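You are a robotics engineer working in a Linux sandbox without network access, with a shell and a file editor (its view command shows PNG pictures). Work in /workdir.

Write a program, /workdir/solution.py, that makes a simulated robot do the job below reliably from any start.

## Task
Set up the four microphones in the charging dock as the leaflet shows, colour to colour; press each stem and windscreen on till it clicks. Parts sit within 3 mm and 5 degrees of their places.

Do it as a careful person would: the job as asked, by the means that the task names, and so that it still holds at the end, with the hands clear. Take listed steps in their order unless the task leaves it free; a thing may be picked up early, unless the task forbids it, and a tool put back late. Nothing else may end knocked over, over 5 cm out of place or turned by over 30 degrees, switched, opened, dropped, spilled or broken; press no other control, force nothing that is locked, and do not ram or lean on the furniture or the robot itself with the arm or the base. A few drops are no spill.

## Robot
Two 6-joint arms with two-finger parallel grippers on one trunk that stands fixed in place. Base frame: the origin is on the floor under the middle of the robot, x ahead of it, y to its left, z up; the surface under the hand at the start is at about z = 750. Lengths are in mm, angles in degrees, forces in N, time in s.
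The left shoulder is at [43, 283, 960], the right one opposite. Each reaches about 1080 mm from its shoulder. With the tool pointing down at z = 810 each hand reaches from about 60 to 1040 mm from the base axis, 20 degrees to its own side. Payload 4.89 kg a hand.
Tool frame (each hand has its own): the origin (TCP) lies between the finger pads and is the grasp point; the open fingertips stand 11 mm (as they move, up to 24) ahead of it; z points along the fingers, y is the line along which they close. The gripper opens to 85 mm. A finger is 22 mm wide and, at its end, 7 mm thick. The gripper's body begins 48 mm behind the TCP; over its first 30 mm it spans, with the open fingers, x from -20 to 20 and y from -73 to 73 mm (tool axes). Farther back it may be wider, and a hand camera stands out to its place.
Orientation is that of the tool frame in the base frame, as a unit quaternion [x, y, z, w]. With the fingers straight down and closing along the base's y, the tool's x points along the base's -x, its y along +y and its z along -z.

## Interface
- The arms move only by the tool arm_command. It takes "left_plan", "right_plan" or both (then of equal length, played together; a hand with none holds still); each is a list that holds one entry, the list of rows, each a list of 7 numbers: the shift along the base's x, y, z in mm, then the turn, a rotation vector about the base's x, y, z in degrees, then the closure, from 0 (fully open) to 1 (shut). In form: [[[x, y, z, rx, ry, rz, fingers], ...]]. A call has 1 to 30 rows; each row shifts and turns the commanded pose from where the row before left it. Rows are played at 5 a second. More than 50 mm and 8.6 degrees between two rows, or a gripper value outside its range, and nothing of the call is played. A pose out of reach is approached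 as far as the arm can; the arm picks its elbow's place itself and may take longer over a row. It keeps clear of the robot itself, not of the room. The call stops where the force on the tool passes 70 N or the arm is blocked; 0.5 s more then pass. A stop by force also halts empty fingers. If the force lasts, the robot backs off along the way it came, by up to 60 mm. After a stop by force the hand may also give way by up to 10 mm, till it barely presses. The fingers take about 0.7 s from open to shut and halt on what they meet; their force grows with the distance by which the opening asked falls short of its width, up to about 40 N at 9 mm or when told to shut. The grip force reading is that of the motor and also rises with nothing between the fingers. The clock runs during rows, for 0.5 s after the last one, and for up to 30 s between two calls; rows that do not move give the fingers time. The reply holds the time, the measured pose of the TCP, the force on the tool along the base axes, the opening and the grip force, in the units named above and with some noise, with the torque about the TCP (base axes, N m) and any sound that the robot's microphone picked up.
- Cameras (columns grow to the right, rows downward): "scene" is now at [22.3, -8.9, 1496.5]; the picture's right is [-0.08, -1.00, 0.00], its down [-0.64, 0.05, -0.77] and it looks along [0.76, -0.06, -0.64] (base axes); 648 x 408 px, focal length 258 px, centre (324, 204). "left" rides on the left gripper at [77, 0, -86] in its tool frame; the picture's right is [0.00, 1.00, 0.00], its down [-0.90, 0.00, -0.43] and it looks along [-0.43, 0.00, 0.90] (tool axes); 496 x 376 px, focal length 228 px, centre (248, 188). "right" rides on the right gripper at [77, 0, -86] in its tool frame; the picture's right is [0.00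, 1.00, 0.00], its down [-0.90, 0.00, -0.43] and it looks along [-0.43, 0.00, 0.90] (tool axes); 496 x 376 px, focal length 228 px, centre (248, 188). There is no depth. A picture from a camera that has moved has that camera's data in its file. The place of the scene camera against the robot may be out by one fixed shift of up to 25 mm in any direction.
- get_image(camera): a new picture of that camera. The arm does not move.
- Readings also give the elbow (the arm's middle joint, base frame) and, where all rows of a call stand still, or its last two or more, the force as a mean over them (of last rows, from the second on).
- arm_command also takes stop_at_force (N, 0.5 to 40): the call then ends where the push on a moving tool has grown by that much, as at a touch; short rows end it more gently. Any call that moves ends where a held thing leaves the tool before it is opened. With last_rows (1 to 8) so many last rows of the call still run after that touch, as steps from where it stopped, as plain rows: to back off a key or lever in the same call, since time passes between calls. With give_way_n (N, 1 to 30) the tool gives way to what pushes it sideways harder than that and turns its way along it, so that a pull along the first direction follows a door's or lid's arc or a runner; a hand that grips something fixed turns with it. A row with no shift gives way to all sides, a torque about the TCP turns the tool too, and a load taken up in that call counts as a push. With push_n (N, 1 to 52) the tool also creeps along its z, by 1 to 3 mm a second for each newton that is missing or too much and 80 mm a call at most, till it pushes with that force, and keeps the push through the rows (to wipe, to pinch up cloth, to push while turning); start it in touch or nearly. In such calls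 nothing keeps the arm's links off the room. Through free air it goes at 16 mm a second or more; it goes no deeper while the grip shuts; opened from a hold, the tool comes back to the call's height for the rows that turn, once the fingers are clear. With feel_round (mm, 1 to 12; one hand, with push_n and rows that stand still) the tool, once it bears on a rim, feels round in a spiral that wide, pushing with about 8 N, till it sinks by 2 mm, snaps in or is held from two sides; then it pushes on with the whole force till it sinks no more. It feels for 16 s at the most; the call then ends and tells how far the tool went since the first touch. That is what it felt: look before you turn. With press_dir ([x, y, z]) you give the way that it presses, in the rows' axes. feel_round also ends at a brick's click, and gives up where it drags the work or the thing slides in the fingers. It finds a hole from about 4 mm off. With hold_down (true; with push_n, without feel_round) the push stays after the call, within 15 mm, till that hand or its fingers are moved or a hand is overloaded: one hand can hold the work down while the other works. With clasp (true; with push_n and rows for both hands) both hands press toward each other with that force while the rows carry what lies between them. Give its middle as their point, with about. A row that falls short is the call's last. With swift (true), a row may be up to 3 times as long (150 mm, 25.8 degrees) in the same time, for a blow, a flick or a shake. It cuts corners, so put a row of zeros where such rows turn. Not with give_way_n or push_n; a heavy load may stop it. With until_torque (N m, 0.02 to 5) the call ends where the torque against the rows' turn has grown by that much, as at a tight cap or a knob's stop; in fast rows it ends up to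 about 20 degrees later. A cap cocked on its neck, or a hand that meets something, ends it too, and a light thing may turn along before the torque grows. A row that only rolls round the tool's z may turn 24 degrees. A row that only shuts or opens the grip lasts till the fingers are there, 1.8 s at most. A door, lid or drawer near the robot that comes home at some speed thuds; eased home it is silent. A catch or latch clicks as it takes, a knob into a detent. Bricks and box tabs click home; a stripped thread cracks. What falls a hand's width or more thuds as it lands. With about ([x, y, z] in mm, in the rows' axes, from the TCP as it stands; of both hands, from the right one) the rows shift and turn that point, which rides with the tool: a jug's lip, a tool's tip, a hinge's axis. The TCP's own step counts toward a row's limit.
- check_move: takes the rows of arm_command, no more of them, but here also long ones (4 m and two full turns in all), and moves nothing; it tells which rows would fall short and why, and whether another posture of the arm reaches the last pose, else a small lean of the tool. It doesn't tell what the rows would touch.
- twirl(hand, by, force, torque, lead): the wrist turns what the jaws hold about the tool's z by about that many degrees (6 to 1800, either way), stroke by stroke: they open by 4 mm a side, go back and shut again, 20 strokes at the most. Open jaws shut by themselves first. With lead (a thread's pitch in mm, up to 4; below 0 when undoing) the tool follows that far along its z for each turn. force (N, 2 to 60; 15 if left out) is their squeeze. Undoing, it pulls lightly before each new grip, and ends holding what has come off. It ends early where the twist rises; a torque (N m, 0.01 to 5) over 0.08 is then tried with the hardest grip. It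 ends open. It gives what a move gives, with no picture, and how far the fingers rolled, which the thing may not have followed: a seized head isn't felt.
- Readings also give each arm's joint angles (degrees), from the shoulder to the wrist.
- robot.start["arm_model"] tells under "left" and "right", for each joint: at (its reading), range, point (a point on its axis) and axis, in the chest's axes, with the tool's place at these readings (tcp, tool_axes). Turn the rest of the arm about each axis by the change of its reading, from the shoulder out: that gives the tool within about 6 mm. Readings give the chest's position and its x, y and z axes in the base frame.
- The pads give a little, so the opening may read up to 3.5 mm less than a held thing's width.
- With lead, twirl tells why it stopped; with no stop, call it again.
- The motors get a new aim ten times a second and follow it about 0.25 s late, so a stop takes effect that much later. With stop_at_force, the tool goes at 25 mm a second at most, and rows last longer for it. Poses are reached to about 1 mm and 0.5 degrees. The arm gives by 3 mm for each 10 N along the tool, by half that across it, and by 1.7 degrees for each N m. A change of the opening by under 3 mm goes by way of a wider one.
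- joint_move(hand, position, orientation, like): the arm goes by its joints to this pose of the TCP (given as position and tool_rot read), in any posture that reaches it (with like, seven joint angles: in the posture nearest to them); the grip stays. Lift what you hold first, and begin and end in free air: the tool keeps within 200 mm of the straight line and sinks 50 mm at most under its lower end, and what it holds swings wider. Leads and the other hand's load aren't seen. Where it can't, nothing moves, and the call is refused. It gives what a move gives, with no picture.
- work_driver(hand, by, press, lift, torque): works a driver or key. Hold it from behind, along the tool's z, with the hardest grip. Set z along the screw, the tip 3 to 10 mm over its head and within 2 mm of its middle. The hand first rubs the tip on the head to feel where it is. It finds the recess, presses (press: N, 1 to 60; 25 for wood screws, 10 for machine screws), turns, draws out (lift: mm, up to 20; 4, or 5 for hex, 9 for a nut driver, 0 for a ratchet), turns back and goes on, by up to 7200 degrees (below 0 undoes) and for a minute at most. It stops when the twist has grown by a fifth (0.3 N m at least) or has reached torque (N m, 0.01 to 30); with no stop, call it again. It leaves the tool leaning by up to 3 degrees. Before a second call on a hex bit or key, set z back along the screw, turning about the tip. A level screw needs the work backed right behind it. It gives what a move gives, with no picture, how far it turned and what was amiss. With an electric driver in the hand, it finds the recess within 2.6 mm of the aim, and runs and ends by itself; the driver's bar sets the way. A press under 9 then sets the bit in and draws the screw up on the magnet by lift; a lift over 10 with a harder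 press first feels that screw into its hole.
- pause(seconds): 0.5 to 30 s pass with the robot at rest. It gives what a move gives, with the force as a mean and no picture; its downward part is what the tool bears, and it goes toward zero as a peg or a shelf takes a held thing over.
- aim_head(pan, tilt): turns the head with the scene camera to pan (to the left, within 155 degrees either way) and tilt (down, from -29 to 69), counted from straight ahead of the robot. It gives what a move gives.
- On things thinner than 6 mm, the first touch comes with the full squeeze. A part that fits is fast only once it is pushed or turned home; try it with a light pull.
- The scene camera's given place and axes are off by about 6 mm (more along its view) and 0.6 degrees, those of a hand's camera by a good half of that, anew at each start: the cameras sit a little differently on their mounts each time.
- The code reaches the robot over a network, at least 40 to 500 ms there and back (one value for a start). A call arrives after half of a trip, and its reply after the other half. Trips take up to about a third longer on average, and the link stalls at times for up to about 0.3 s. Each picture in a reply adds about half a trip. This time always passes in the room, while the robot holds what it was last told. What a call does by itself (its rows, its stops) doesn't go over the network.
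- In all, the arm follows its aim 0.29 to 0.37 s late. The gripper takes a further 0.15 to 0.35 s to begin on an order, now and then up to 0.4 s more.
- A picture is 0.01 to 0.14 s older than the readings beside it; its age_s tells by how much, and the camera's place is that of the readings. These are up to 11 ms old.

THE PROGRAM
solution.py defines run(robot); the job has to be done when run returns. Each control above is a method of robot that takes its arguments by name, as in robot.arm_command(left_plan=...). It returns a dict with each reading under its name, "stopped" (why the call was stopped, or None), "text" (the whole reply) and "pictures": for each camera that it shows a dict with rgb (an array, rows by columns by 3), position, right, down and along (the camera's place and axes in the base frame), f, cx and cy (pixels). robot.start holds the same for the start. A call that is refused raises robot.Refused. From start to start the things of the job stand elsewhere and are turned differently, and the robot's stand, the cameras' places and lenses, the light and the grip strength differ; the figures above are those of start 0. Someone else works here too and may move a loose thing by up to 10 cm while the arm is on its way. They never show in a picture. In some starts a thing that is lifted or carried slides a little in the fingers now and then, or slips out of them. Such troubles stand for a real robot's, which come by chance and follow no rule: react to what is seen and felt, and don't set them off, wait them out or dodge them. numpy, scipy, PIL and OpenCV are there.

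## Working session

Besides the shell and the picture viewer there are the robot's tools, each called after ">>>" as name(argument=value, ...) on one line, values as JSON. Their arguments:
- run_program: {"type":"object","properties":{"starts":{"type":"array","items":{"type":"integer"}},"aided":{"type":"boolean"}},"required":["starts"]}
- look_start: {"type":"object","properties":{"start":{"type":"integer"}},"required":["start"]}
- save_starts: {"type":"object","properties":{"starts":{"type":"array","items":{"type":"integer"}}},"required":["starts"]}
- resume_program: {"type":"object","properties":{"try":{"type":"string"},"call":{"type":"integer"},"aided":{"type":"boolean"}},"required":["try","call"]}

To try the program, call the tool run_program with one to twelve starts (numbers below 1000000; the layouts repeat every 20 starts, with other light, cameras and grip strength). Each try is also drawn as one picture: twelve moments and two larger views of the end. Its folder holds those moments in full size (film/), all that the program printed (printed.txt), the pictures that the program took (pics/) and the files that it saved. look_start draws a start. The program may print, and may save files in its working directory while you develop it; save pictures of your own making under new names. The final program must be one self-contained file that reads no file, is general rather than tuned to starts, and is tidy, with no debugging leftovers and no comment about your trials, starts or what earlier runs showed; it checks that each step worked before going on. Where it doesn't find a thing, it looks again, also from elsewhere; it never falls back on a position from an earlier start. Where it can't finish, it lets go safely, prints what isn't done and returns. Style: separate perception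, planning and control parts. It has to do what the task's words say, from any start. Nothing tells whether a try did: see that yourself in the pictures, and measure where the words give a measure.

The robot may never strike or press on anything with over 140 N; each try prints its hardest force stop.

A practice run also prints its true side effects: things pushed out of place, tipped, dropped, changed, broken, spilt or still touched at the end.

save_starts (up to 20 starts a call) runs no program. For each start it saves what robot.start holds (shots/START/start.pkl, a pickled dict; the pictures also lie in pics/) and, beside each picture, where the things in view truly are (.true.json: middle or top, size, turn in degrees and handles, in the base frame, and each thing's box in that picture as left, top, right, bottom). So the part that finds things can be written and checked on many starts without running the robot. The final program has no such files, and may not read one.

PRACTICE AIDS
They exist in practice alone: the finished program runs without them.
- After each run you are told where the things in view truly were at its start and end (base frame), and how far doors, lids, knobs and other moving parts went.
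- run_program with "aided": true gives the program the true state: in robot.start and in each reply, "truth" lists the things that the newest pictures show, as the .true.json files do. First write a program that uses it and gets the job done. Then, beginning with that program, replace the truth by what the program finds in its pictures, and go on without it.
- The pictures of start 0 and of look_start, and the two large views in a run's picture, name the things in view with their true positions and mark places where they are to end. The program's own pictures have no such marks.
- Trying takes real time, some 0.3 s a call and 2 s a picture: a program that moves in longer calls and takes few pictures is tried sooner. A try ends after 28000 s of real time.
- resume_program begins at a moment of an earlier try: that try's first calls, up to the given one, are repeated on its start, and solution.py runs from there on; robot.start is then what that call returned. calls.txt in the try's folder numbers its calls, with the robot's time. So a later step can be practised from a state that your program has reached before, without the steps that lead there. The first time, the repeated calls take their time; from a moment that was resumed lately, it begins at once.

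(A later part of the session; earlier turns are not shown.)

```bash
cd /workdir && cat src/3_planning.py
```

```text
# ============================================================== planning
#
# The arm and what it holds are covered with balls, the room with rounded
# boxes.  A pose will do if the arm reaches it and the balls stay clear.

UPPER_ARM, FOREARM, WRIST_LINK, WRIST_TO_TCP = 425.0, 392.0, 100.0, 242.0
WRIST_OFFSET, UPPER_ARM_OFFSET, FOREARM_OFFSET = 134.0, 138.0, 7.0
REACH_RESERVE = 10.0
ROLL_LIMIT = 168.0
ROW_SHIFT, ROW_TURN = 40.0, 7.5
WIDE_GAP = 40.0         # wider gaps are not told apart
SAG = 18.0              # room that is kept under a load, which may slide in the fingers


class Arm:
    """The kinematics of one arm, elbow up."""

    def __init__(self, hand, start):
        self.side = 1.0 if hand == "left" else -1.0
        self.foot = np.add(start["arm_model"][hand]["point"][0], start["chest position"])

    def solve(self, tools):
        """For each tool pose: the reach left over, and balls (middles, radii) on the links."""
        forward = tools[:, :3, 2]
        wrist = tools[:, :3, 3] - WRIST_TO_TCP * forward
        flat = wrist[:, :2] - self.foot[:2]
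        span = np.maximum(np.linalg.norm(flat, axis=1), WRIST_OFFSET + 1)
        heading = np.arctan2(flat[:, 1], flat[:, 0]) + self.side * np.arcsin(WRIST_OFFSET / span)
        ahead = np.column_stack([np.cos(heading), np.sin(heading), np.zeros(len(tools))])
        leftward = np.cross(UP, ahead)
        inward = -self.side * leftward
        link = np.cross(forward, leftward)
        bent = (np.linalg.norm(link, axis=1) > 0.4) & (forward[:, 2] < -0.2)
        link = unit(link)
        knuckle = wrist - WRIST_LINK * link
        out, up = ((knuckle - self.foot) * ahead).sum(1), knuckle[:, 2] - self.foot[2]
        chord = np.hypot(out, up)
        cosine = (chord ** 2 + UPPER_ARM ** 2 - FOREARM ** 2) / (2 * chord * UPPER_ARM)
        rise = np.arctan2(up, out) + np.arccos(cosine.clip(-1, 1))
        elbow = self.foot + UPPER_ARM * (np.cos(rise)[:, None] * ahead + np.sin(rise)[:, None] * UP)
        roll = np.degrees(np.arccos((-(tools[:, :3, 0] * link).sum(1)).clip(-1, 1)))
        spare = np.where(bent & (roll < ROLL_LIMIT) & (out > 250), UPPER_ARM + FOREARM - chord, -np.inf)
        forearm_end = knuckle + (FOREARM_OFFSET - WRIST_OFFSET) * inward
        links = [(self.foot + UPPER_ARM_OFFSET * inward, elbow + UPPER_ARM_OFFSET * inward, 50, 12),
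                 (elbow + UPPER_ARM_OFFSET * inward, elbow, 62, 4),
                 (elbow + FOREARM_OFFSET * inward, forearm_end, 44, 12),
                 (forearm_end - 20 * inward, knuckle, 46, 5),
                 (knuckle - 20 * link, wrist, 46, 4),
                 (wrist - 20 * forward, wrist + 140 * forward, 42, 9)]
        middles = np.concatenate([np.linspace(a, b, count, axis=1) for a, b, _, count in links], axis=1)
        return spare, middles, np.concatenate([np.full(count, radius) for _, _, radius, count in links])

    def coordinates(self, tool):
        """Position, yaw, pitch and roll of a tool pose; the yaw is cut where the wrist's range ends."""
        angles = Rotation.from_matrix((tool @ FINGERS_DOWN)[:3, :3]).as_euler("ZYX", degrees=True)
        flat = tool[:2, 3] - self.foot[:2]
        heading = np.degrees(np.arctan2(flat[1], flat[0])) + 9 * self.side
        angles[0] = (angles[0] - heading + 180) % 360 + heading - 180
        return np.concatenate([tool[:3, 3], angles])


def tools_at(coordinates):
    turns = Rotation.from_euler("ZYX", coordinates[:, 3:], degrees=True).as_matrix()
    return poses_of(coordinates[:, :3], turns) @ FINGERS_DOWN


def gripper_balls(opening):
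    """Rows of x, y, z, radius in the tool frame."""
    half, tip = opening / 2, fingertip(opening)
    balls = [(82, 0, -97, 23), (52, 0, -100, 14), (0, 0, -70, 24)]
    for side in (-1, 1):
        balls += [(x, side * (half + y), tip - 1, 1) for x in (-10, 10) for y in (1, 6)]
        balls += [(x, side * (half + 3.5), tip - back, 3.5) for x in (-7.5, 0, 7.5) for back in (3.5, 10)]
        balls += [(x, side * (half + 5.5), tip - 19, 6) for x in (-5, 5)]
        balls += [(x, side * (half + 7.5), tip - 30, 8) for x in (-4, 4)]
        balls += [(0, side * (half + 13), tip - 46, 15), (0, side * (28 + 0.7 * half), -52, 18),
                  (0, side * 26, -70, 24), (0, side * (46 + 0.25 * half), -72, 19)]
    return np.array(balls, float)


def balls_along(points, radius):
    return np.column_stack([points, np.full(len(points), radius)])


PART_BALLS = {
    "base": balls_along(box(np.linspace(-36, 36, 5), (-17, 0, 17), (8, 26)), 9),
    "battery": balls_along(box([0], (-12, 0, 12), (6, 20, 34)), 7.5),
    "stem": balls_along(box([0], [0], np.linspace(7, 170, 14)), 8),
    "windscreen": balls_along(box([0], [0], (13, 27)), 14.5)}

# Middle, half sizes and rounding of a box round each part.
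PART_BOXES = {"base": ((0, 0, 17), (44, 25, 17), 0), "battery": ((0, 0, 20), (7, 18, 20), 0),
              "stem": ((0, 0, 88.5), (0, 0, 81), 7.5), "windscreen": ((0, 0, 20), (1, 1, 7), 13)}


def obstacle(pose, middle, half, rounding=0.0):
    return pose @ pose_of(middle), np.array(half, float), rounding


def obstacle_of(part):
    return obstacle(part.pose, *PART_BOXES[part.kind])


def box_gaps(boxes, middles, radii):
    """For each ball the gap to the nearest of the boxes, up to WIDE_GAP."""
    gaps = np.full(len(middles), WIDE_GAP)
    lowest = middles[:, 2] - radii - WIDE_GAP
    for pose, half, rounding in boxes:
        near = np.flatnonzero(lowest < pose[2, 3] + np.abs(pose[2, :3]) @ half + rounding)
        over = np.abs((middles[near] - pose[:3, 3]) @ pose[:3, :3]) - half
        outside = np.sqrt((over.clip(0) ** 2).sum(1)) + over.max(1, initial=-np.inf).clip(None, 0)
        gaps[near] = np.minimum(gaps[near], outside - rounding - radii[near])
    return gaps


class Checker:
    """Tells how clear of the obstacles one arm is, with a given opening and load."""

    def __init__(self, arm, obstacles, opening, load=None):
        self.arm, self.obstacles = arm, obstacles
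        self.balls = gripper_balls(opening)
        self.sags = np.zeros(len(self.balls))
        if load is not None:
            kind, in_hand = load
            carried = balls_along(apply(in_hand, PART_BALLS[kind][:, :3]), PART_BALLS[kind][0, 3])
            self.balls = np.vstack([self.balls, carried, carried])
            self.sags = np.concatenate([self.sags, np.repeat([0, SAG], len(carried))])

    def gaps(self, tools):
        """The least gap at each tool pose; -inf where it is out of reach."""
        tools = np.asarray(tools)
        spare, links, radii = self.arm.solve(tools)
        reached = spare >= REACH_RESERVE
        result = np.full(len(tools), -np.inf)
        if reached.any():
            on_tool = apply_all(tools[reached], self.balls[:, :3]) - np.outer(self.sags, UP)
            middles = np.concatenate([links[reached], on_tool], axis=1)
            radii = np.tile(np.concatenate([radii, self.balls[:, 3]]), len(middles))
            gaps = box_gaps(self.obstacles, middles.reshape(-1, 3), radii)
            result[reached] = gaps.reshape(len(middles), -1).min(1)
        return result


def travel(a, b):
    """The length of a move between two sets of coordinates, with turns counted in."""
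    return max(np.linalg.norm(b[:3] - a[:3]), ROW_SHIFT / ROW_TURN * np.linalg.norm(b[3:] - a[3:]))


def detours(start, goal, start_axis, goal_axis):
    """Ways between two sets of coordinates, each as the list of its corners."""
    def moved(corner, shift):
        return corner + np.concatenate([shift, np.zeros(3)])

    ways = [[start, goal]]
    for level in max(start[2], goal[2]) + np.array([0, 30, 70, 120, 180]):
        rise, over, fall = (moved(corner, (level - corner[2]) * UP)
                            for corner in (start, (start + goal) / 2, goal))
        ways.append([start, rise, fall, goal])
        for shift in itertools.product((-260, -170, -100, -50, 0, 60), (-130, -60, 0, 60, 130), [0]):
            ways += [[start, rise, moved(over, shift), fall, goal], [start, moved(over, shift), goal]]
        for back in (50, 100, 180):
            leave, enter = moved(rise, (-back, 0, 0)), moved(fall, (-back, 0, 0))
            ways += [[start, rise, leave, enter, fall, goal], [start, leave, enter, goal],
                     [start, rise, enter, goal], [start, leave, fall, goal]]
    for out, back in itertools.product((0, 60, 130), (0, 60, 130)):
        leave, enter = moved(start, -out * start_axis), moved(goal, -back * goal_axis)
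        ways.append([start, leave, enter, goal])
        for shift in itertools.product((-220, -110, 0), [0], (50, 120)):
            ways.append([start, leave, moved((leave + enter) / 2, shift), enter, goal])
    return [[start] + [b for a, b in zip(way, way[1:]) if travel(a, b) > 0.01] for way in ways]


def route(checker, start, goal):
    """The tool poses, one for each row, of a short, low and roomy way; None if there is no clear one."""
    at_start, at_goal = checker.gaps([start, goal])
    if at_goal < 0:
        return None
    ends = [checker.arm.coordinates(pose) for pose in (start, goal)]
    if travel(*ends) < 1:
        return [goal]
    legs = {}

    def leg(a, b):
        key = (*a.round(1), *b.round(1))
        if key not in legs:
            points = np.linspace(a, b, int(travel(a, b) / 8) + 2)
            gaps = checker.gaps(tools_at(points))
            needed = np.full(len(points), 3.0)
            for end, gap in zip(ends, (at_start, at_goal)):
                needed = np.minimum(needed, gap - 1 + 0.05 * np.linalg.norm(points - end, axis=1))
            if not np.isfinite(at_start):           # the start itself may lie at the end of the reach
                needed = np.where(np.linalg.norm(points - ends[0], axis=1) < 30, -np.inf, 3.0)
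            toll = (14 / gaps.clip(3)) ** 3 + (points[:, 2] - max(start[2, 3], goal[2, 3])).clip(0) / 100
            cost = travel(a, b) * (1 + toll.mean()) + 25 if (gaps >= needed).all() else np.inf
            legs[key] = cost, points, gaps
        return legs[key]

    def length(corners):
        return sum(travel(a, b) + 25 for a, b in zip(corners, corners[1:]))

    best, least = None, np.inf
    for way in sorted(detours(*ends, start[:3, 2], goal[:3, 2]), key=length):
        cost = length(way)
        for a, b in zip(way, way[1:]):
            if cost < least:
                cost += leg(a, b)[0] - length([a, b])
        if cost < least:
            best, least = way, cost
    return best and schedule([leg(a, b)[1:] for a, b in zip(best, best[1:])])


def schedule(legs):
    """Rows along the legs (points, gaps): slow at corners and where there is little room."""
    points = np.vstack([legs[0][0][:1]] + [leg_points[1:] for leg_points, _ in legs])
    speeds = [8.0]
    for _, gaps in legs:
        speeds += [*np.clip(1.5 * gaps[1:-1], 6, ROW_SHIFT), 8.0]
    tools = tools_at(points)
    turns = Rotation.from_matrix(tools[1:, :3, :3] @ tools[:-1, :3, :3].transpose(0, 2, 1)).magnitude()
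    steps = np.maximum(np.linalg.norm(np.diff(points[:, :3], axis=0), axis=1),
                       ROW_SHIFT / ROW_TURN * np.degrees(turns))
    along = np.concatenate([[0], np.cumsum(steps)])
    speeds = np.sqrt((np.square(speeds) + 30 * np.abs(along[:, None] - along)).min(1))
    times = np.concatenate([[0], np.cumsum(2 * steps / (speeds[1:] + speeds[:-1]))])
    ticks = np.linspace(0, times[-1], int(times[-1]) + 2)[1:]
    return list(tools_at(np.column_stack([np.interp(ticks, times, column) for column in points.T])))


CARRIERS = {"battery": "base", "stem": "base", "windscreen": "stem"}
# The trays, as ranges of x, y and z about the row of bases or of stems that stands on each.
TRAY_BOXES = {"base": [((-150, 150), (-54, 54), (0, 20))],
              "stem": [((-145, 145), (-15, 109), (0, 20)),          # the plate,
                       ((-145, 145), (-17, 17), (20, 36)),          # the rail for the stems,
                       ((-145, 145), (65, 109), (20, 28)),          # the block for the batteries,
                       *[((x - 5, x + 5), (36, 46), (20, 34)) for x in TRAY_PLACES]]}   # the pegs


class Scene:
    """What is known of the table: the dock, the parts, and what stands round them."""

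    def __init__(self):
        self.dock, self.colours = None, ()
        self.leaflet = None     # the middle of its lower edge; z runs up its face
        self.parts, self.trays = [], []
        self.surveyed = False
        self.failed_grips = []  # tool poses of the grips that came to nothing

    @property
    def table(self):
        return TABLE_Z if self.dock is None else self.dock.pose[2, 3] - DOCK_HEIGHT

    @property
    def solids(self):
        """The things that may hide a part."""
        return self.parts + self.trays

    def part(self, kind, colour):
        return next((part for part in self.parts if (part.kind, part.colour) == (kind, colour)), None)

    def done(self, kind, colour):
        part = self.part(kind, colour)
        return part is not None and part.done

    def loose(self, kind, colour):
        """The parts that would do for a seat, the nearest to the robot first; batteries have no colour."""
        parts = [part for part in self.parts if part.kind == kind and part.colour in (colour, None) and not part.done]
        return sorted(parts, key=lambda part: part.pose[0, 3])

    def missing(self):
        """Kind and colour of the parts whose place is not known."""
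        wanted = [(kind, colour) for kind in ("base", "stem", "windscreen") for colour in COLOURS
                  if self.part(kind, colour) is None]
        return wanted + [("battery", None)] * (len(COLOURS) - sum(part.kind == "battery" for part in self.parts))

    def due(self, kind, colour):
        """Whether a seat is there and still empty."""
        return not self.done(kind, colour) and (kind == "base" or self.done(CARRIERS[kind], colour))

    def carrier(self, kind, colour):
        """The thing that a part goes in or on."""
        return self.dock if kind == "base" else self.part(CARRIERS[kind], colour)

    def seat(self, kind, colour):
        """The pose in which a part belongs, on what is already there."""
        offset = {"base": (0, bay_offset(self.colours.index(colour)), -BAY_DEPTH),
                  "battery": (SLOT_X, 0, BASE_HEIGHT - SLOT_DEPTH),
                  "stem": (SOCKET_X, 0, BASE_HEIGHT - PLUG_LENGTH), "windscreen": (0, 0, COLLAR_TOP)}[kind]
        return self.carrier(kind, colour).pose @ pose_of(offset)

    def off_seat(self, part, colour):
        """How far a part is from its seat: sideways, upward and in angle."""
        seat = self.seat(part.kind, colour)
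        shift = part.middle - part.at(seat).middle
        turned = tilt_of(inverse(seat) @ part.pose) if part.kind in ROUND else min(
            angle_between(seat @ pose_of(yaw=spin), part.pose) for spin in HANDLING[part.kind].spins)
        return np.linalg.norm(shift[:2]), shift[2], turned

    def seated(self, part, colour):
        sideways, upward, turned = self.off_seat(part, colour)
        return sideways < 3 and abs(upward) < 4 and turned < 5

    def record(self, part, colour):
        """Note that a part is home; only a base has play in its seat."""
        seat = self.seat(part.kind, colour)
        part.pose = raised(part.pose, seat[2, 3] - part.pose[2, 3]) if part.kind == "base" else seat
        part.colour, part.done = colour, True

    def move_dock(self, pose):
        motion = pose @ inverse(self.dock.pose)
        for thing in [self.dock] + [part for part in self.parts if part.done]:
            thing.pose = motion @ thing.pose

    def on_table(self, points):
        """Whether a part may be at these points: near the dock and not a picture on the leaflet."""
        sheet = apply(inverse(self.leaflet), points)
        printed = (sheet[..., 0] > -12) & (np.abs(sheet[..., 1]) < 245)
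        return ~printed & (np.linalg.norm(points[..., :2] - self.dock.pose[:2, 3], axis=-1) < 620)

    def room(self, points):
        """How far each point is from the table and the known things."""
        return box_gaps(self.furnishings(), points, np.zeros(len(points)))

    def may_lean(self, part):
        """Whether there is anything but the table next to a part."""
        balls = PART_BALLS[part.kind]
        gaps = box_gaps(self.furnishings()[1:], apply(part.pose, balls[:, :3]), balls[:, 3])
        return not self.surveyed or gaps.min() < 8

    def place_trays(self):
        """Work out the trays from the rows of parts that stand on them."""
        for kind, boxes in TRAY_BOXES.items():
            feet = [part.pose[:2, 3] for part in self.parts if part.kind == kind and tilt_of(part.pose) < 12
                    and abs(part.pose[2, 3] - self.table - TRAY_HEIGHT) < 6]
            row = row_of(feet)
            if row is not None:
                tray = pose_of([*row[0], self.table], row[1])
                others = [part.pose[:3, 3] for part in self.parts if part.kind == "windscreen"]
                if others and np.median(apply(inverse(tray), others)[:, 1]) < 0:
                    tray = tray @ pose_of(yaw=180)
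                self.trays.append(Thing("tray", None, tray, [Piece(box(*ranges), None) for ranges in boxes]))

    def furnishings(self, without=()):
        """Boxes round the table and what is known to be on it."""
        boxes = [obstacle(pose_of(self.table * UP), (1300, 0, -50), (950, 1200, 50))]
        if self.dock is not None:
            boxes += [obstacle(self.dock.pose, (-5.5, 0, -11), (62, 148, 11)),
                      obstacle(self.leaflet, (0, 0, 150), (0, 220, 152), 8)]
        boxes += [obstacle(tray.pose, piece.middle, np.ptp(piece.corners, axis=0) / 2)
                  for tray in self.trays for piece in tray.pieces]
        return boxes + [obstacle_of(part) for part in self.parts if part not in without]

    def obstacles(self, without=()):
        """Boxes that the arms keep clear of; before the survey, all the space in which parts may stand."""
        ground = pose_of(self.table * UP)
        boxes = [obstacle(ground, (260, 0, 0), (50, 1000, 185), 15)]         # the backs of chairs
        if not self.surveyed:
            boxes.append(obstacle(ground, (900, 0, 0), (330, 1000, 205)))
        return boxes + self.furnishings(without)


def row_of(spots):
    """Middle and yaw of the row of four places on which most of the spots lie, or None."""
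    best, most = None, 1.5
    for a, b in itertools.combinations(sorted(spots, key=tuple), 2):
        along = unit(b - a)
        for place in TRAY_PLACES:
            middle = a - place * along
            row = middle + np.outer(TRAY_PLACES, along)
            misses = np.linalg.norm(row[:, None] - np.array(spots), axis=2).min(1)
            merit = (1 - (misses / 8) ** 2).clip(0).sum()
            if merit > most:
                best, most = (middle, np.degrees(np.arctan2(along[1], along[0]))), merit
    return best


@dataclass(frozen=True)
class Hold:
    """One way to pinch a part."""
    height: float       # on the part's axis, where the pads bear
    beyond: tuple       # how far the fingertips may reach past that, the best first
    width: float
    opening: float      # of the fingers on their way to the part and back
    turns: tuple = ((0, 0),)    # yaw and roll that bring the part's y onto the line of the grip
    cost: float = 0.0


@dataclass(frozen=True)
class Handling:
    """How one kind of part is held and put in."""
    holds: tuple        # for putting it in
    lifts: tuple        # for taking it out of an awkward place
    rests: tuple        # pitch and roll at which it may be put down, the handiest first
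    spins: tuple        # turns about its axis that leave it the same
    depth: float        # how far it goes into its seat
    clicks: bool = False


ANY_SPIN = tuple(range(-180, 180, 15))
BOTH_WAYS, FLATWISE, ENDWISE = ((0, 0), (180, 0)), ((90, 0),), ((0, 90), (0, -90))
HANDLING = {
    "base": Handling(
        holds=(Hold(25, (9, 5), 50, 62, BOTH_WAYS),),
        lifts=(Hold(22, (9, 4, -2), 50, 58, BOTH_WAYS),),
        rests=((0, 0),), spins=(0,), depth=BAY_DEPTH),
    "battery": Handling(
        holds=(Hold(34, (5.5, 2, -2.5), 36, 45), Hold(34, (5.5, 2), 14, 25, FLATWISE, 0.8),
               Hold(27, (0, -2.5), 36, 45, cost=1.0)),
        lifts=(Hold(20, (4, -1, -10), 36, 44), Hold(20, (0, -10), 14, 22, FLATWISE),
               Hold(20, (4, -1, -10), 40, 48, ENDWISE, 0.5)),
        rests=((0, 0), (90, 0), (0, 90), (180, 0)), spins=(0, 180), depth=SLOT_DEPTH),
    "stem": Handling(
        holds=(Hold(165, (10, 4, -3), 11.2, 30), Hold(100, (8, 2, -3), 7.4, 28, cost=1.0),
               Hold(70, (8, 2, -3), 7.4, 28, cost=1.5)),
        lifts=(Hold(100, (5, 2), 7.4, 22), Hold(70, (5, 2), 7.4, 22), Hold(122, (5, 2), 7.4, 22, cost=0.5),
               Hold(30, (4,), 15.4, 26, cost=1.0), Hold(165, (4,), 11.2, 22, cost=1.0)),
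        rests=((90, 0),), spins=ANY_SPIN, depth=PLUG_LENGTH, clicks=True),
    "windscreen": Handling(
        holds=(Hold(19, (11, 7, 4), 28, 40),),
        lifts=(Hold(18, (8, 3), 28, 35), Hold(8, (2,), 28, 35, cost=0.7), Hold(27, (2,), 28, 35, cost=0.7),
               Hold(20, (7, 2), 40, 47, ENDWISE, 1.0)),
        rests=((0, 0), (90, 0), (180, 0)), spins=ANY_SPIN, depth=STEM_LENGTH - COLLAR_TOP, clicks=True)}
APPROACH = 42.0         # over the grip, while the part is looked at
LIFT = 52.0             # how far a part is raised before it is carried
HOVER = 26.0            # over the rim of the seat, while the last picture is taken


@dataclass
class Grip:
    hold: Hold
    pose: np.ndarray    # of the tool, in the frame of the part
    cost: float
    short: float = 0.0  # how far over its seat the part is let go, to slide home


def grips_for(holds, leans):
    """Each hold at each of its depths and turns, and at each lean."""
    for hold, lean in itertools.product(holds, leans):
        for (rank, beyond), (yaw, roll) in itertools.product(enumerate(hold.beyond), hold.turns):
            line = pose_of((0, 0, hold.height), yaw, roll=roll)
            pose = line @ tool_pose((0, 0, 0), 0, lean) @ pose_of((0, 0, beyond - fingertip(hold.width)))
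            yield lean, Grip(hold, pose, hold.cost + 0.7 * rank)


def seating_grips(kind):
    """The grips with which a kind of part can be put in, the most natural first."""
    grips = []
    for lean, grip in grips_for(HANDLING[kind].holds, range(-60, 76, 5)):
        if kind == "battery":
            tips = apply(grip.pose, box((-11, 11), [0], [fingertip(grip.hold.width)]))
            grip.short = max(0.0, SLOT_DEPTH + 2 - tips[:, 2].min())
        grip.cost += 0.08 * abs(lean) + 0.02 * max(0, -lean) + 0.15 * grip.short
        grips.append(grip)
    return sorted(grips, key=lambda grip: grip.cost)


@dataclass
class Transfer:
    """How one hand takes a part to a goal."""
    hand: str
    grip: Grip
    pick: np.ndarray    # the tool's pose in the frame of the part
    spin: np.ndarray    # the part's pose in the frame of the goal
    merit: float


BEST_EASE = 4.5


def ease(checker, tools, height):
    """How well the arm gets down to each tool pose from this height; -inf if not at all."""
    gaps = checker.gaps(tools)
    merits = np.full(len(tools), -np.inf)
    free = np.flatnonzero(gaps >= 0.5)
    if len(free):
        column = np.concatenate([raised(tools[free], z) for z in np.linspace(0, height, 6)[1:]])
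        above = checker.gaps(column).reshape(-1, len(free))
        least = np.minimum(gaps[free], above.min(0))
        spare = checker.arm.solve(column)[0].reshape(-1, len(free)).min(0)
        turned = np.abs([checker.arm.coordinates(tool)[3] for tool in tools[free]])
        merit = (0.8 * least.clip(0, 2.5) + 0.1 * least.clip(0, 5) + 0.05 * above[-1].clip(0, 20)
                 + 0.04 * spare.clip(0, 25) - 0.004 * turned - 2 * (1 + tools[free, 2, 2]))
        merits[free] = np.where(least >= 0.5, merit, -np.inf)
    return merits


def spins_of(part):
    return np.array([pose_of(yaw=spin) for spin in HANDLING[part.kind].spins])


def picks_of(scene, arms, part, grips):
    """Hand, grip, tool pose in the frame of the part and merit of each grip that can be taken."""
    others = scene.obstacles(without=[part])
    for grip, (hand, arm) in itertools.product(grips, arms.items()):
        poses = spins_of(part) @ grip.pose
        tools = part.pose @ poses
        merits = ease(Checker(arm, others + [obstacle_of(part)], grip.hold.opening), tools, LIFT)
        if np.isfinite(merits.max()):
            merits[Checker(arm, others, grip.hold.width).gaps(tools) < 0.5] = -np.inf
            for failed in scene.failed_grips:
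                merits -= [3 * (distance(tool, failed) < 12 and angle_between(tool, failed) < 12) for tool in tools]
        if np.isfinite(merits.max()):
            yield hand, grip, poses[merits.argmax()], merits.max()


def plan_transfer(scene, arms, part, picks, goal, depth=0.0):
    """The best way to bring a part down at the goal after one of the picks (the cheapest first), or None."""
    others = scene.obstacles(without=[part])
    best = None
    for hand, grip, pick, pick_merit in picks:
        if best is not None and 2 * BEST_EASE - grip.cost <= best.merit:
            break
        short = min(grip.short, depth)
        tools = raised(goal @ spins_of(part) @ pick, short)
        merits = ease(Checker(arms[hand], others + [obstacle_of(part.at(raised(goal, short)))], grip.hold.opening),
                      tools, max(APPROACH, depth + HOVER - short))
        merit = pick_merit + merits.max() - grip.cost
        if np.isfinite(merit) and (best is None or merit > best.merit + 0.02):
            loaded = Checker(arms[hand], others, grip.hold.width, (part.kind, inverse(pick)))
            over = raised(tools[merits.argmax()], depth + HOVER - short if depth else LIFT)
            if route(loaded, raised(part.pose @ pick, LIFT), over):
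                best = Transfer(hand, grip, pick, spins_of(part)[merits.argmax()], merit)
    return best


def plan_install(scene, arms, part, seat):
    picks = picks_of(scene, arms, part, seating_grips(part.kind))
    return plan_transfer(scene, arms, part, picks, seat, HANDLING[part.kind].depth)


def resting_places(scene, part, pitch, roll):
    """Poses at one attitude on the open table in front of the dock, at the nearest two places."""
    boxes, balls = scene.furnishings(without=[part])[1:], PART_BALLS[part.kind]
    spots = box(scene.dock.pose[0, 3] - np.array([200, 270]), (0, 90, -90, 180, -180), [0])
    places = []
    for spot, yaw in itertools.product(spots, (0, 90, -90, 180)):
        pose = pose_of(spot, yaw, pitch, roll) @ pose_of(-HEIGHTS[part.kind] / 2 * UP)
        pose = raised(pose, scene.table - lowest_point(part.at(pose)))
        if box_gaps(boxes, apply(pose, balls[:, :3]), balls[:, 3] + 20).min() >= WIDE_GAP:
            places.append(pose)
    return places[:8]


def plan_relay(scene, arms, part, seat):
    """A place on the table from which a part can better go to its seat, and the way there; or None."""
    how = HANDLING[part.kind]
    grips = sorted((grip for _, grip in grips_for(how.lifts, range(-180, 180, 15))), key=lambda grip: grip.cost)
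    picks = list(picks_of(scene, arms, part, grips))
    for pitch, roll in how.rests:
        for goal in resting_places(scene, part, pitch, roll):
            transfer = plan_transfer(scene, arms, part, picks, goal)
            if transfer is not None:
                pose, part.pose = part.pose, goal
                onward = pitch == 180 or plan_install(scene, arms, part, seat)
                part.pose = pose
                if onward:
                    return goal @ transfer.spin, transfer
    return None


def plan_release(scene, arm, part, in_hand, opening):
    """A place on the table where the part in hand can be put down as it is held, or None."""
    checker = Checker(arm, scene.obstacles(without=[part]), opening)
    for pitch, roll in HANDLING[part.kind].rests:
        for place in resting_places(scene, part, pitch, roll):
            poses = place @ spins_of(part)
            merits = ease(checker, poses @ inverse(in_hand), LIFT)
            if np.isfinite(merits.max()):
                return poses[merits.argmax()]
    return None


def viewpoint(checker, camera, target, yaw, lean, ranges):
    """A tool pose that shows the target just above the fingers, or None."""
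    sight = unit(np.array([0.0, -0.15, 1.0]))
    tools = []
    for extra, reach in itertools.product((0, 10, 20, 30), ranges):
        tool = tool_pose((0, 0, 0), yaw, lean + extra)
        tools.append(shifted(tool, target - apply(tool @ camera.mount, reach * sight)))
    return next((tool for tool, gap in zip(tools, checker.gaps(tools)) if gap > 15), None)
```

```bash
cd /workdir && cat src/4_control.py src/5_job.py
```

```text
# =============================================================== control

ROWS_PER_CALL = 30
FULL_OPENING = 85.0
STILL = np.zeros(6)
TOUCH = 8.0             # the force that ends a move close to things


class Trouble(Exception):
    """A step did not work."""


def rows_through(tools):
    return [[*(b - a)[:3, 3], *Rotation.from_matrix(b[:3, :3] @ a[:3, :3].T).as_rotvec(degrees=True)]
            for a, b in zip(tools, tools[1:])]


class Hand:
    """One arm with its gripper and camera."""

    def __init__(self, robot, name):
        self.robot, self.name = robot, name
        self.arm = Arm(name, robot.start)
        self.aim = FULL_OPENING     # the opening that the next rows ask for
        self.load = None            # the part between the fingers
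        self.in_hand = None         # its pose in the tool frame
        self.clicked = False
        self.read(robot.start)
        self.camera = Camera(robot.start["pictures"][name], self.pose)

    def read(self, reply):
        self.pose = pose_of(reply[f"{self.name}_position"])
        self.pose[:3, :3] = Rotation.from_quat(reply[f"{self.name}_tool_rot"]).as_matrix()
        self.opening = reply[f"{self.name}_grip_width"]
        self.stopped = reply.get("stopped")
        self.clicked |= "snap" in str(reply.get("heard"))
        if self.load is not None:
            self.load.pose = self.pose @ self.in_hand
            if self.opening < 3 or "left the tool" in (self.stopped or ""):
                self.load = None
                raise Trouble("it slipped out of the fingers")

    def play(self, rows, **options):
        """Play rows of shift and turn; False if they were cut short."""
        rows = [[*map(float, row), 1 - self.aim / FULL_OPENING] for row in rows]
        for first in range(0, len(rows), ROWS_PER_CALL):
            plan = {f"{self.name}_plan": [rows[first:first + ROWS_PER_CALL]]}
            try:
                self.read(self.robot.arm_command(**plan, **options))
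            except self.robot.Refused as refusal:
                raise Trouble(f"a move was refused: {refusal}") from refusal
            if self.stopped:
                return False
        return True

    def follow(self, tools, rest=2):
        """Go through the tool poses, one in each row, and make sure of the last."""
        if not self.play(rows_through([self.pose, *tools]) + [STILL] * rest) or distance(self.pose, tools[-1]) > 8:
            raise Trouble(f"the {self.name} hand was held up ({self.stopped or 'it fell short'})")

    def glide(self, goal, force, step=5, rest=1):
        """A slow move in a straight line that ends at a touch; False if it did."""
        count = int(max(distance(self.pose, goal) / step, angle_between(self.pose, goal) / 2)) + 1
        tools = tools_at(np.linspace(*map(self.arm.coordinates, (self.pose, goal)), count + 1))
        return self.play(rows_through(tools) + [STILL] * rest, stop_at_force=force)

    def lower(self, depth, force, step=3):
        self.glide(raised(self.pose, -depth), force, step, rest=2)

    def rise(self, height):
        """Go straight up, the first part slowly."""
        heights = np.cumsum([7, 7, 7] + [15] * int(height / 15)).clip(0, max(height, 1))
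        self.follow([raised(self.pose, z) for z in np.unique(heights)], rest=1)

    def settle_at(self, goal, point=(0, 0, 0)):
        """Glide to a pose, exactly for one point of the tool frame; the joints stick, so it takes tries."""
        free = self.glide(goal, TOUCH)
        for _ in range(3):
            error = apply(goal, point) - apply(self.pose, point)
            if not free or (np.linalg.norm(error[:2]) < 0.5 and abs(error[2]) < 1.5):
                break
            free = self.glide(shifted(self.pose, 0.8 * error), TOUCH)
        return free

    def move_fingers(self, opening):
        if opening != self.aim:
            self.aim = opening
            self.play([STILL] * 3)

    def release(self, opening):
        self.load = None
        self.move_fingers(opening)

    def look(self):
        picture = self.robot.get_image(camera=self.name)["pictures"][self.name]
        view = View(picture, self.camera, self.opening)
        self.pose = view.tool
        return view


# =================================================================== job

# Yaw (toward the hand's own side) and lean of the tool for the looks at one place.
CALIBRATION_LOOKS = ((0, 0), (-80, 20), (60, -10), (0, 35), (-30, -15))
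SWEEP_LOOKS = ((-75, 10), (-25, 0), (10, 35), (70, 10))
RANGES = (320, 350, 380, 420, 470)
# Places at which to look for parts, in the frame of the dock: first the two trays.
SITES = ((0, 240), (0, -240), (40, 0), (-220, 0), (-200, 280), (-200, -280), (170, 370), (170, -370),
         (-30, 470), (-30, -470))
RELEASE = 11.0                          # how much the fingers open to let a part go
PUSHES = (6, 13, 22)                    # the forces with which a part is pushed home, in turn
NUDGES = (0, 0, 2.5, -2.5, 5, -5)       # how far off its aim it is offered, in turn


class Job:
    def __init__(self, robot):
        self.hands = {name: Hand(robot, name) for name in HANDS}
        self.arms = {name: hand.arm for name, hand in self.hands.items()}
        self.scene = Scene()
        self.unswept = []       # the places not looked at since something last went astray
        self.pressed = set()    # kind and colour of the parts that have clicked
        self.origin = None      # where the part in hand was picked up

    # ---------------------------------------------------------- getting about

    def checker(self, hand, opening=None):
        if hand.load is None:
            return Checker(hand.arm, self.scene.obstacles(), opening or hand.opening)
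        obstacles = self.scene.obstacles(without=[hand.load])
        return Checker(hand.arm, obstacles, hand.opening, (hand.load.kind, hand.in_hand))

    def go(self, hand, goal):
        way = route(self.checker(hand), hand.pose, goal)
        if way is None:
            raise Trouble(f"there is no clear way for the {hand.name} hand")
        hand.follow(way)

    def carry(self, hand, pose):
        self.go(hand, pose @ inverse(hand.in_hand))

    def park(self, hand):
        goal = tool_pose((480, hand.arm.side * 480, self.scene.table + 340))
        if distance(hand.pose, goal) > 20:
            self.go(hand, goal)

    def use(self, name):
        """One hand works at a time; the other waits at its side."""
        for hand in self.hands.values():
            if hand.name != name:
                self.park(hand)
        return self.hands[name]

    # ---------------------------------------------------------------- looking

    def look_at(self, hand, target, looks):
        """Pictures of a place from those of the directions that the hand can get to."""
        views = []
        for yaw, lean in looks:
            tool = viewpoint(self.checker(hand, FULL_OPENING), hand.camera, target, yaw * hand.arm.side, lean, RANGES)
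            way = None if tool is None else route(self.checker(hand), hand.pose, tool)
            if way is not None:
                hand.follow(way)
                hand.move_fingers(FULL_OPENING)
                views.append(hand.look())
        return views

    def locate_dock(self):
        scene = self.scene
        for name, x, y in (("right", 750, -80), ("right", 700, -300), ("left", 750, 150), ("left", 600, 0)):
            for view in self.look_at(self.use(name), np.array([x, y, TABLE_Z]), [(0, 0)]):
                found = find_dock(view)
                if found:
                    scene.dock, scene.colours = found
                    scene.leaflet = find_leaflet([view], scene.dock)
                    return
        raise Trouble("the dock was not found")

    def calibrate(self, hand):
        """Find the true mount of a hand's camera, and with it the dock; return the pictures."""
        dock, views = self.scene.dock, []
        for aside in (40, 0):
            views += self.look_at(hand, apply(dock.pose, (-30, aside * hand.arm.side, 0)), CALIBRATION_LOOKS)
            if len(views) >= 4:
                result = fit(dock, views, (), (30, 30, 15, 0.05, 0.05, 10), (12, *WIDE), calibrate=True)
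                if result.good():
                    dock.pose = result.pose
                    return views
        raise Trouble(f"the {hand.name} camera could not be calibrated on the dock")

    def sweep(self, target):
        """Look at a place from several sides and bring the scene up to date."""
        scene = self.scene
        target = np.array([*target[:2], scene.table + 30])
        views = self.look_at(self.use("left" if target[1] > 0 else "right"), target, SWEEP_LOOKS)
        if len(views) >= 2:
            review(scene, views)
            discover(scene, views, target)
            for kind, colour in itertools.product(KINDS, COLOURS):
                if scene.due(kind, colour) and (not HANDLING[kind].clicks or (kind, colour) in self.pressed):
                    for part in scene.loose(kind, colour):
                        if scene.seated(part, colour):
                            scene.record(part, colour)

    def sites(self):
        return [apply(self.scene.dock.pose, (*site, 0)) for site in SITES]

    def survey(self):
        scene = self.scene
        self.locate_dock()
        views = self.calibrate(self.use("right")) + self.calibrate(self.use("left"))
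        scene.leaflet = find_leaflet(views, scene.dock)
        self.unswept = self.sites()
        while self.unswept and scene.missing():
            self.sweep(self.unswept.pop(0))
        scene.place_trays()
        scene.surveyed = True

    # --------------------------------------------------------------- handling

    def grip(self, hand, part, transfer):
        """Look at a part from close by, and shut the fingers on it."""
        hold = transfer.grip.hold
        hand.move_fingers(hold.opening)
        self.go(hand, raised(part.pose @ transfer.pick, APPROACH))
        result = find_again(part, hand.look(), self.scene.solids)
        if not result.good(0.55):
            raise Trouble("it is no longer where it was")
        part.pose = result.pose
        goal = part.pose @ transfer.pick
        if self.checker(hand).gaps([goal])[0] < -1.5:
            raise Trouble("it has shifted, and there is no room for the fingers")
        if hand.settle_at(raised(goal, 22)):
            hand.lower(hand.pose[2, 3] - goal[2, 3], TOUCH, step=5)
        in_hand = inverse(hand.pose) @ part.pose
        if distance(hand.pose, goal) <= 4:
            hand.move_fingers(0)
        if hand.aim > 0 or abs(hand.opening - hold.width) > 4.5:
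            hand.move_fingers(max(hold.opening, hand.opening + 6 * (hand.aim == 0)))
            self.scene.failed_grips.append(goal)
            raise Trouble("the fingers did not get hold of it")
        hand.load, hand.in_hand, self.origin = part, in_hand, part.pose

    def hover(self, hand, pose):
        """Bring the part in hand to a pose, see how it sits in the fingers, and return that picture."""
        part = hand.load
        for _ in range(3):
            self.carry(hand, pose)
            view = hand.look()
            expected = view.tool @ hand.in_hand
            result = find_held(part.at(expected), view, self.scene.solids)
            if result is None:
                raise Trouble("it cannot be made out between the fingers")
            part.pose, hand.in_hand = result.pose, inverse(view.tool) @ result.pose
            if distance(result.pose, expected) < 4 and angle_between(result.pose, expected) < 2.5:
                break
        return view

    def offer(self, hand, pose, nudge):
        """Hold the part at a pose, nudged along the line in which the camera judges worst."""
        tool = pose @ inverse(hand.in_hand)
        along = unit(np.cross(tool[:3, 1], UP))
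        return hand.settle_at(shifted(tool, nudge * along), hand.in_hand[:3, 3])

    def line_up(self, hand, colour, spin, nudge):
        """Hold the part just over its seat, judged by a picture that shows them both."""
        scene, kind = self.scene, hand.load.kind
        depth, carrier = HANDLING[kind].depth, scene.carrier(kind, colour)
        view = self.hover(hand, raised(scene.seat(kind, colour) @ spin, depth + HOVER))
        result = fit(carrier, [view], scene.parts, (2, 2, 0.2, 0.1, 0.1, 2 if carrier.kind == "base" else 0.1))
        if not result.good(0.45):
            raise Trouble(f"the {carrier} is no longer where it was")
        carrier.pose = result.pose
        return self.offer(hand, raised(scene.seat(kind, colour) @ spin, depth + 3), nudge)

    def push_home(self, hand, colour, short):
        """Lower the part into its seat, and press it till it clicks if it is made to; True if it is in."""
        part = hand.load
        how, level = HANDLING[part.kind], self.scene.seat(part.kind, colour)[2, 3]
        hand.clicked = False
        for force in PUSHES:
            hand.lower(part.pose[2, 3] - level - (short or -2 - 0.4 * force), force, step=3 if force < 10 else 2)
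            gap = part.pose[2, 3] - level - short
            if hand.clicked or (gap < 3.5 and (not how.clicks or force == PUSHES[-1])):
                self.pressed.add((part.kind, colour))
                return True
            if force > PUSHES[0] and gap + short > how.depth - 5:
                break       # it bears on the rim
        return False

    def let_go(self, hand):
        hand.release(hand.opening + RELEASE)
        hand.rise(APPROACH)

    def set_down(self, hand, pose):
        """Stand the part in hand at a pose on the table or on its tray."""
        part = hand.load
        for nudge in NUDGES:
            self.hover(hand, raised(pose, LIFT))
            if self.offer(hand, raised(pose, 20), nudge):
                hand.lower(20 + 5, force=5)
            if part.pose[2, 3] - pose[2, 3] < 6:
                return self.let_go(hand)
            hand.rise(pose[2, 3] + LIFT - part.pose[2, 3])
        raise Trouble("it could not be put down where it should stand")

    def install(self, part, colour, transfer):
        scene, how = self.scene, HANDLING[part.kind]
        hand = self.use(transfer.hand)
        sideways, upward, turned = scene.off_seat(part, colour)
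        stuck_in = how.clicks and sideways < 4 and upward < how.depth - 5 and turned < 8
        self.grip(hand, part, transfer)
        if not (stuck_in and self.push_home(hand, colour, 0)):
            hand.rise(LIFT)
            for nudge in NUDGES:
                if self.line_up(hand, colour, transfer.spin, nudge):
                    if self.push_home(hand, colour, transfer.grip.short):
                        break
                hand.rise(scene.seat(part.kind, colour)[2, 3] + how.depth + HOVER - part.pose[2, 3])
            else:
                scene.failed_grips.append(self.origin @ transfer.pick)
                raise Trouble("it would not go in")
        self.let_go(hand)
        part.pose = scene.seat(part.kind, colour) @ transfer.spin
        result = fit(part, [hand.look()], scene.parts, STEADY)
        if not (result.good(0.55) and distance(result.pose, part.pose) < 5):
            raise Trouble("it does not seem to sit right")
        part.pose = result.pose
        scene.record(part, colour)

    def relay(self, part, goal, transfer):
        """Stand a part on the table, to take it anew from there."""
        hand = self.use(transfer.hand)
        self.grip(hand, part, transfer)
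        hand.rise(LIFT)
        self.set_down(hand, goal)
        self.sweep(part.middle)

    def free(self, hand):
        """Put what a hand holds back where it stood, or else on the open table; get clear of the things."""
        if hand.load is not None and tilt_of(self.origin) < 12:
            with suppress(Trouble):
                self.set_down(hand, self.origin)
        if hand.load is not None:
            place = plan_release(self.scene, hand.arm, hand.load, hand.in_hand, hand.opening + RELEASE)
            with suppress(Trouble):
                self.carry(hand, raised(self.origin if place is None else place, LIFT))
        if hand.load is not None:
            with suppress(Trouble):
                hand.lower(lowest_point(hand.load) - self.scene.table + 20, force=5, step=5)
            self.let_go(hand)
        if self.checker(hand).gaps([hand.pose])[0] < 8:
            hand.rise(APPROACH)

    def recover(self, part):
        """After a step with a part has failed, find out how things stand."""
        for hand in self.hands.values():
            self.free(hand)
        self.scene.parts.remove(part)
        self.unswept = sorted(self.sites(), key=lambda site: np.linalg.norm(site - part.middle))
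        self.sweep(part.middle)
        self.sweep(self.scene.dock.pose[:3, 3])

    # ------------------------------------------------------------ the whole job

    def attempt(self, kind, colour):
        """Try once to fill a seat."""
        scene = self.scene
        while self.unswept and scene.due(kind, colour) and not scene.loose(kind, colour):
            self.sweep(self.unswept.pop(0))
        if not scene.due(kind, colour):
            return
        parts, seat = scene.loose(kind, colour), scene.seat(kind, colour)
        if not parts:
            raise Trouble("it was not found")
        try:
            for part in parts:
                transfer = plan_install(scene, self.arms, part, seat)
                if transfer is not None:
                    return self.install(part, colour, transfer)
            for part in parts:
                relay = plan_relay(scene, self.arms, part, seat)
                if relay is not None:
                    return self.relay(part, *relay)
            raise Trouble("there is no room to grip it")
        except Trouble as trouble:
            print(f"{colour} {kind}: {trouble}")
            self.recover(part)

    def assemble(self):
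        """The leaflet's steps in their order; in each, the bays farthest from the stems come first."""
        for kind in KINDS:
            for colour in self.scene.colours[::-1] * 2:
                for _ in range(3):
                    try:
                        if self.scene.due(kind, colour):
                            self.attempt(kind, colour)
                    except Trouble as trouble:
                        print(f"{colour} {kind}: {trouble}")

    def finish(self):
        for hand in self.hands.values():
            try:
                self.free(hand)
                self.park(hand)
            except Trouble as trouble:
                print(trouble)
        undone = [f"{colour} {kind}" for kind in KINDS for colour in COLOURS if not self.scene.done(kind, colour)]
        print("Not done: " + ", ".join(undone) if undone else "All four microphones are set up.")


def run(robot):
    job = Job(robot)
    try:
        job.survey()
        job.assemble()
        job.sweep(job.scene.dock.pose[:3, 3])
        job.assemble()
    except Trouble as trouble:
        print(trouble)
    finally:
        job.finish()
```

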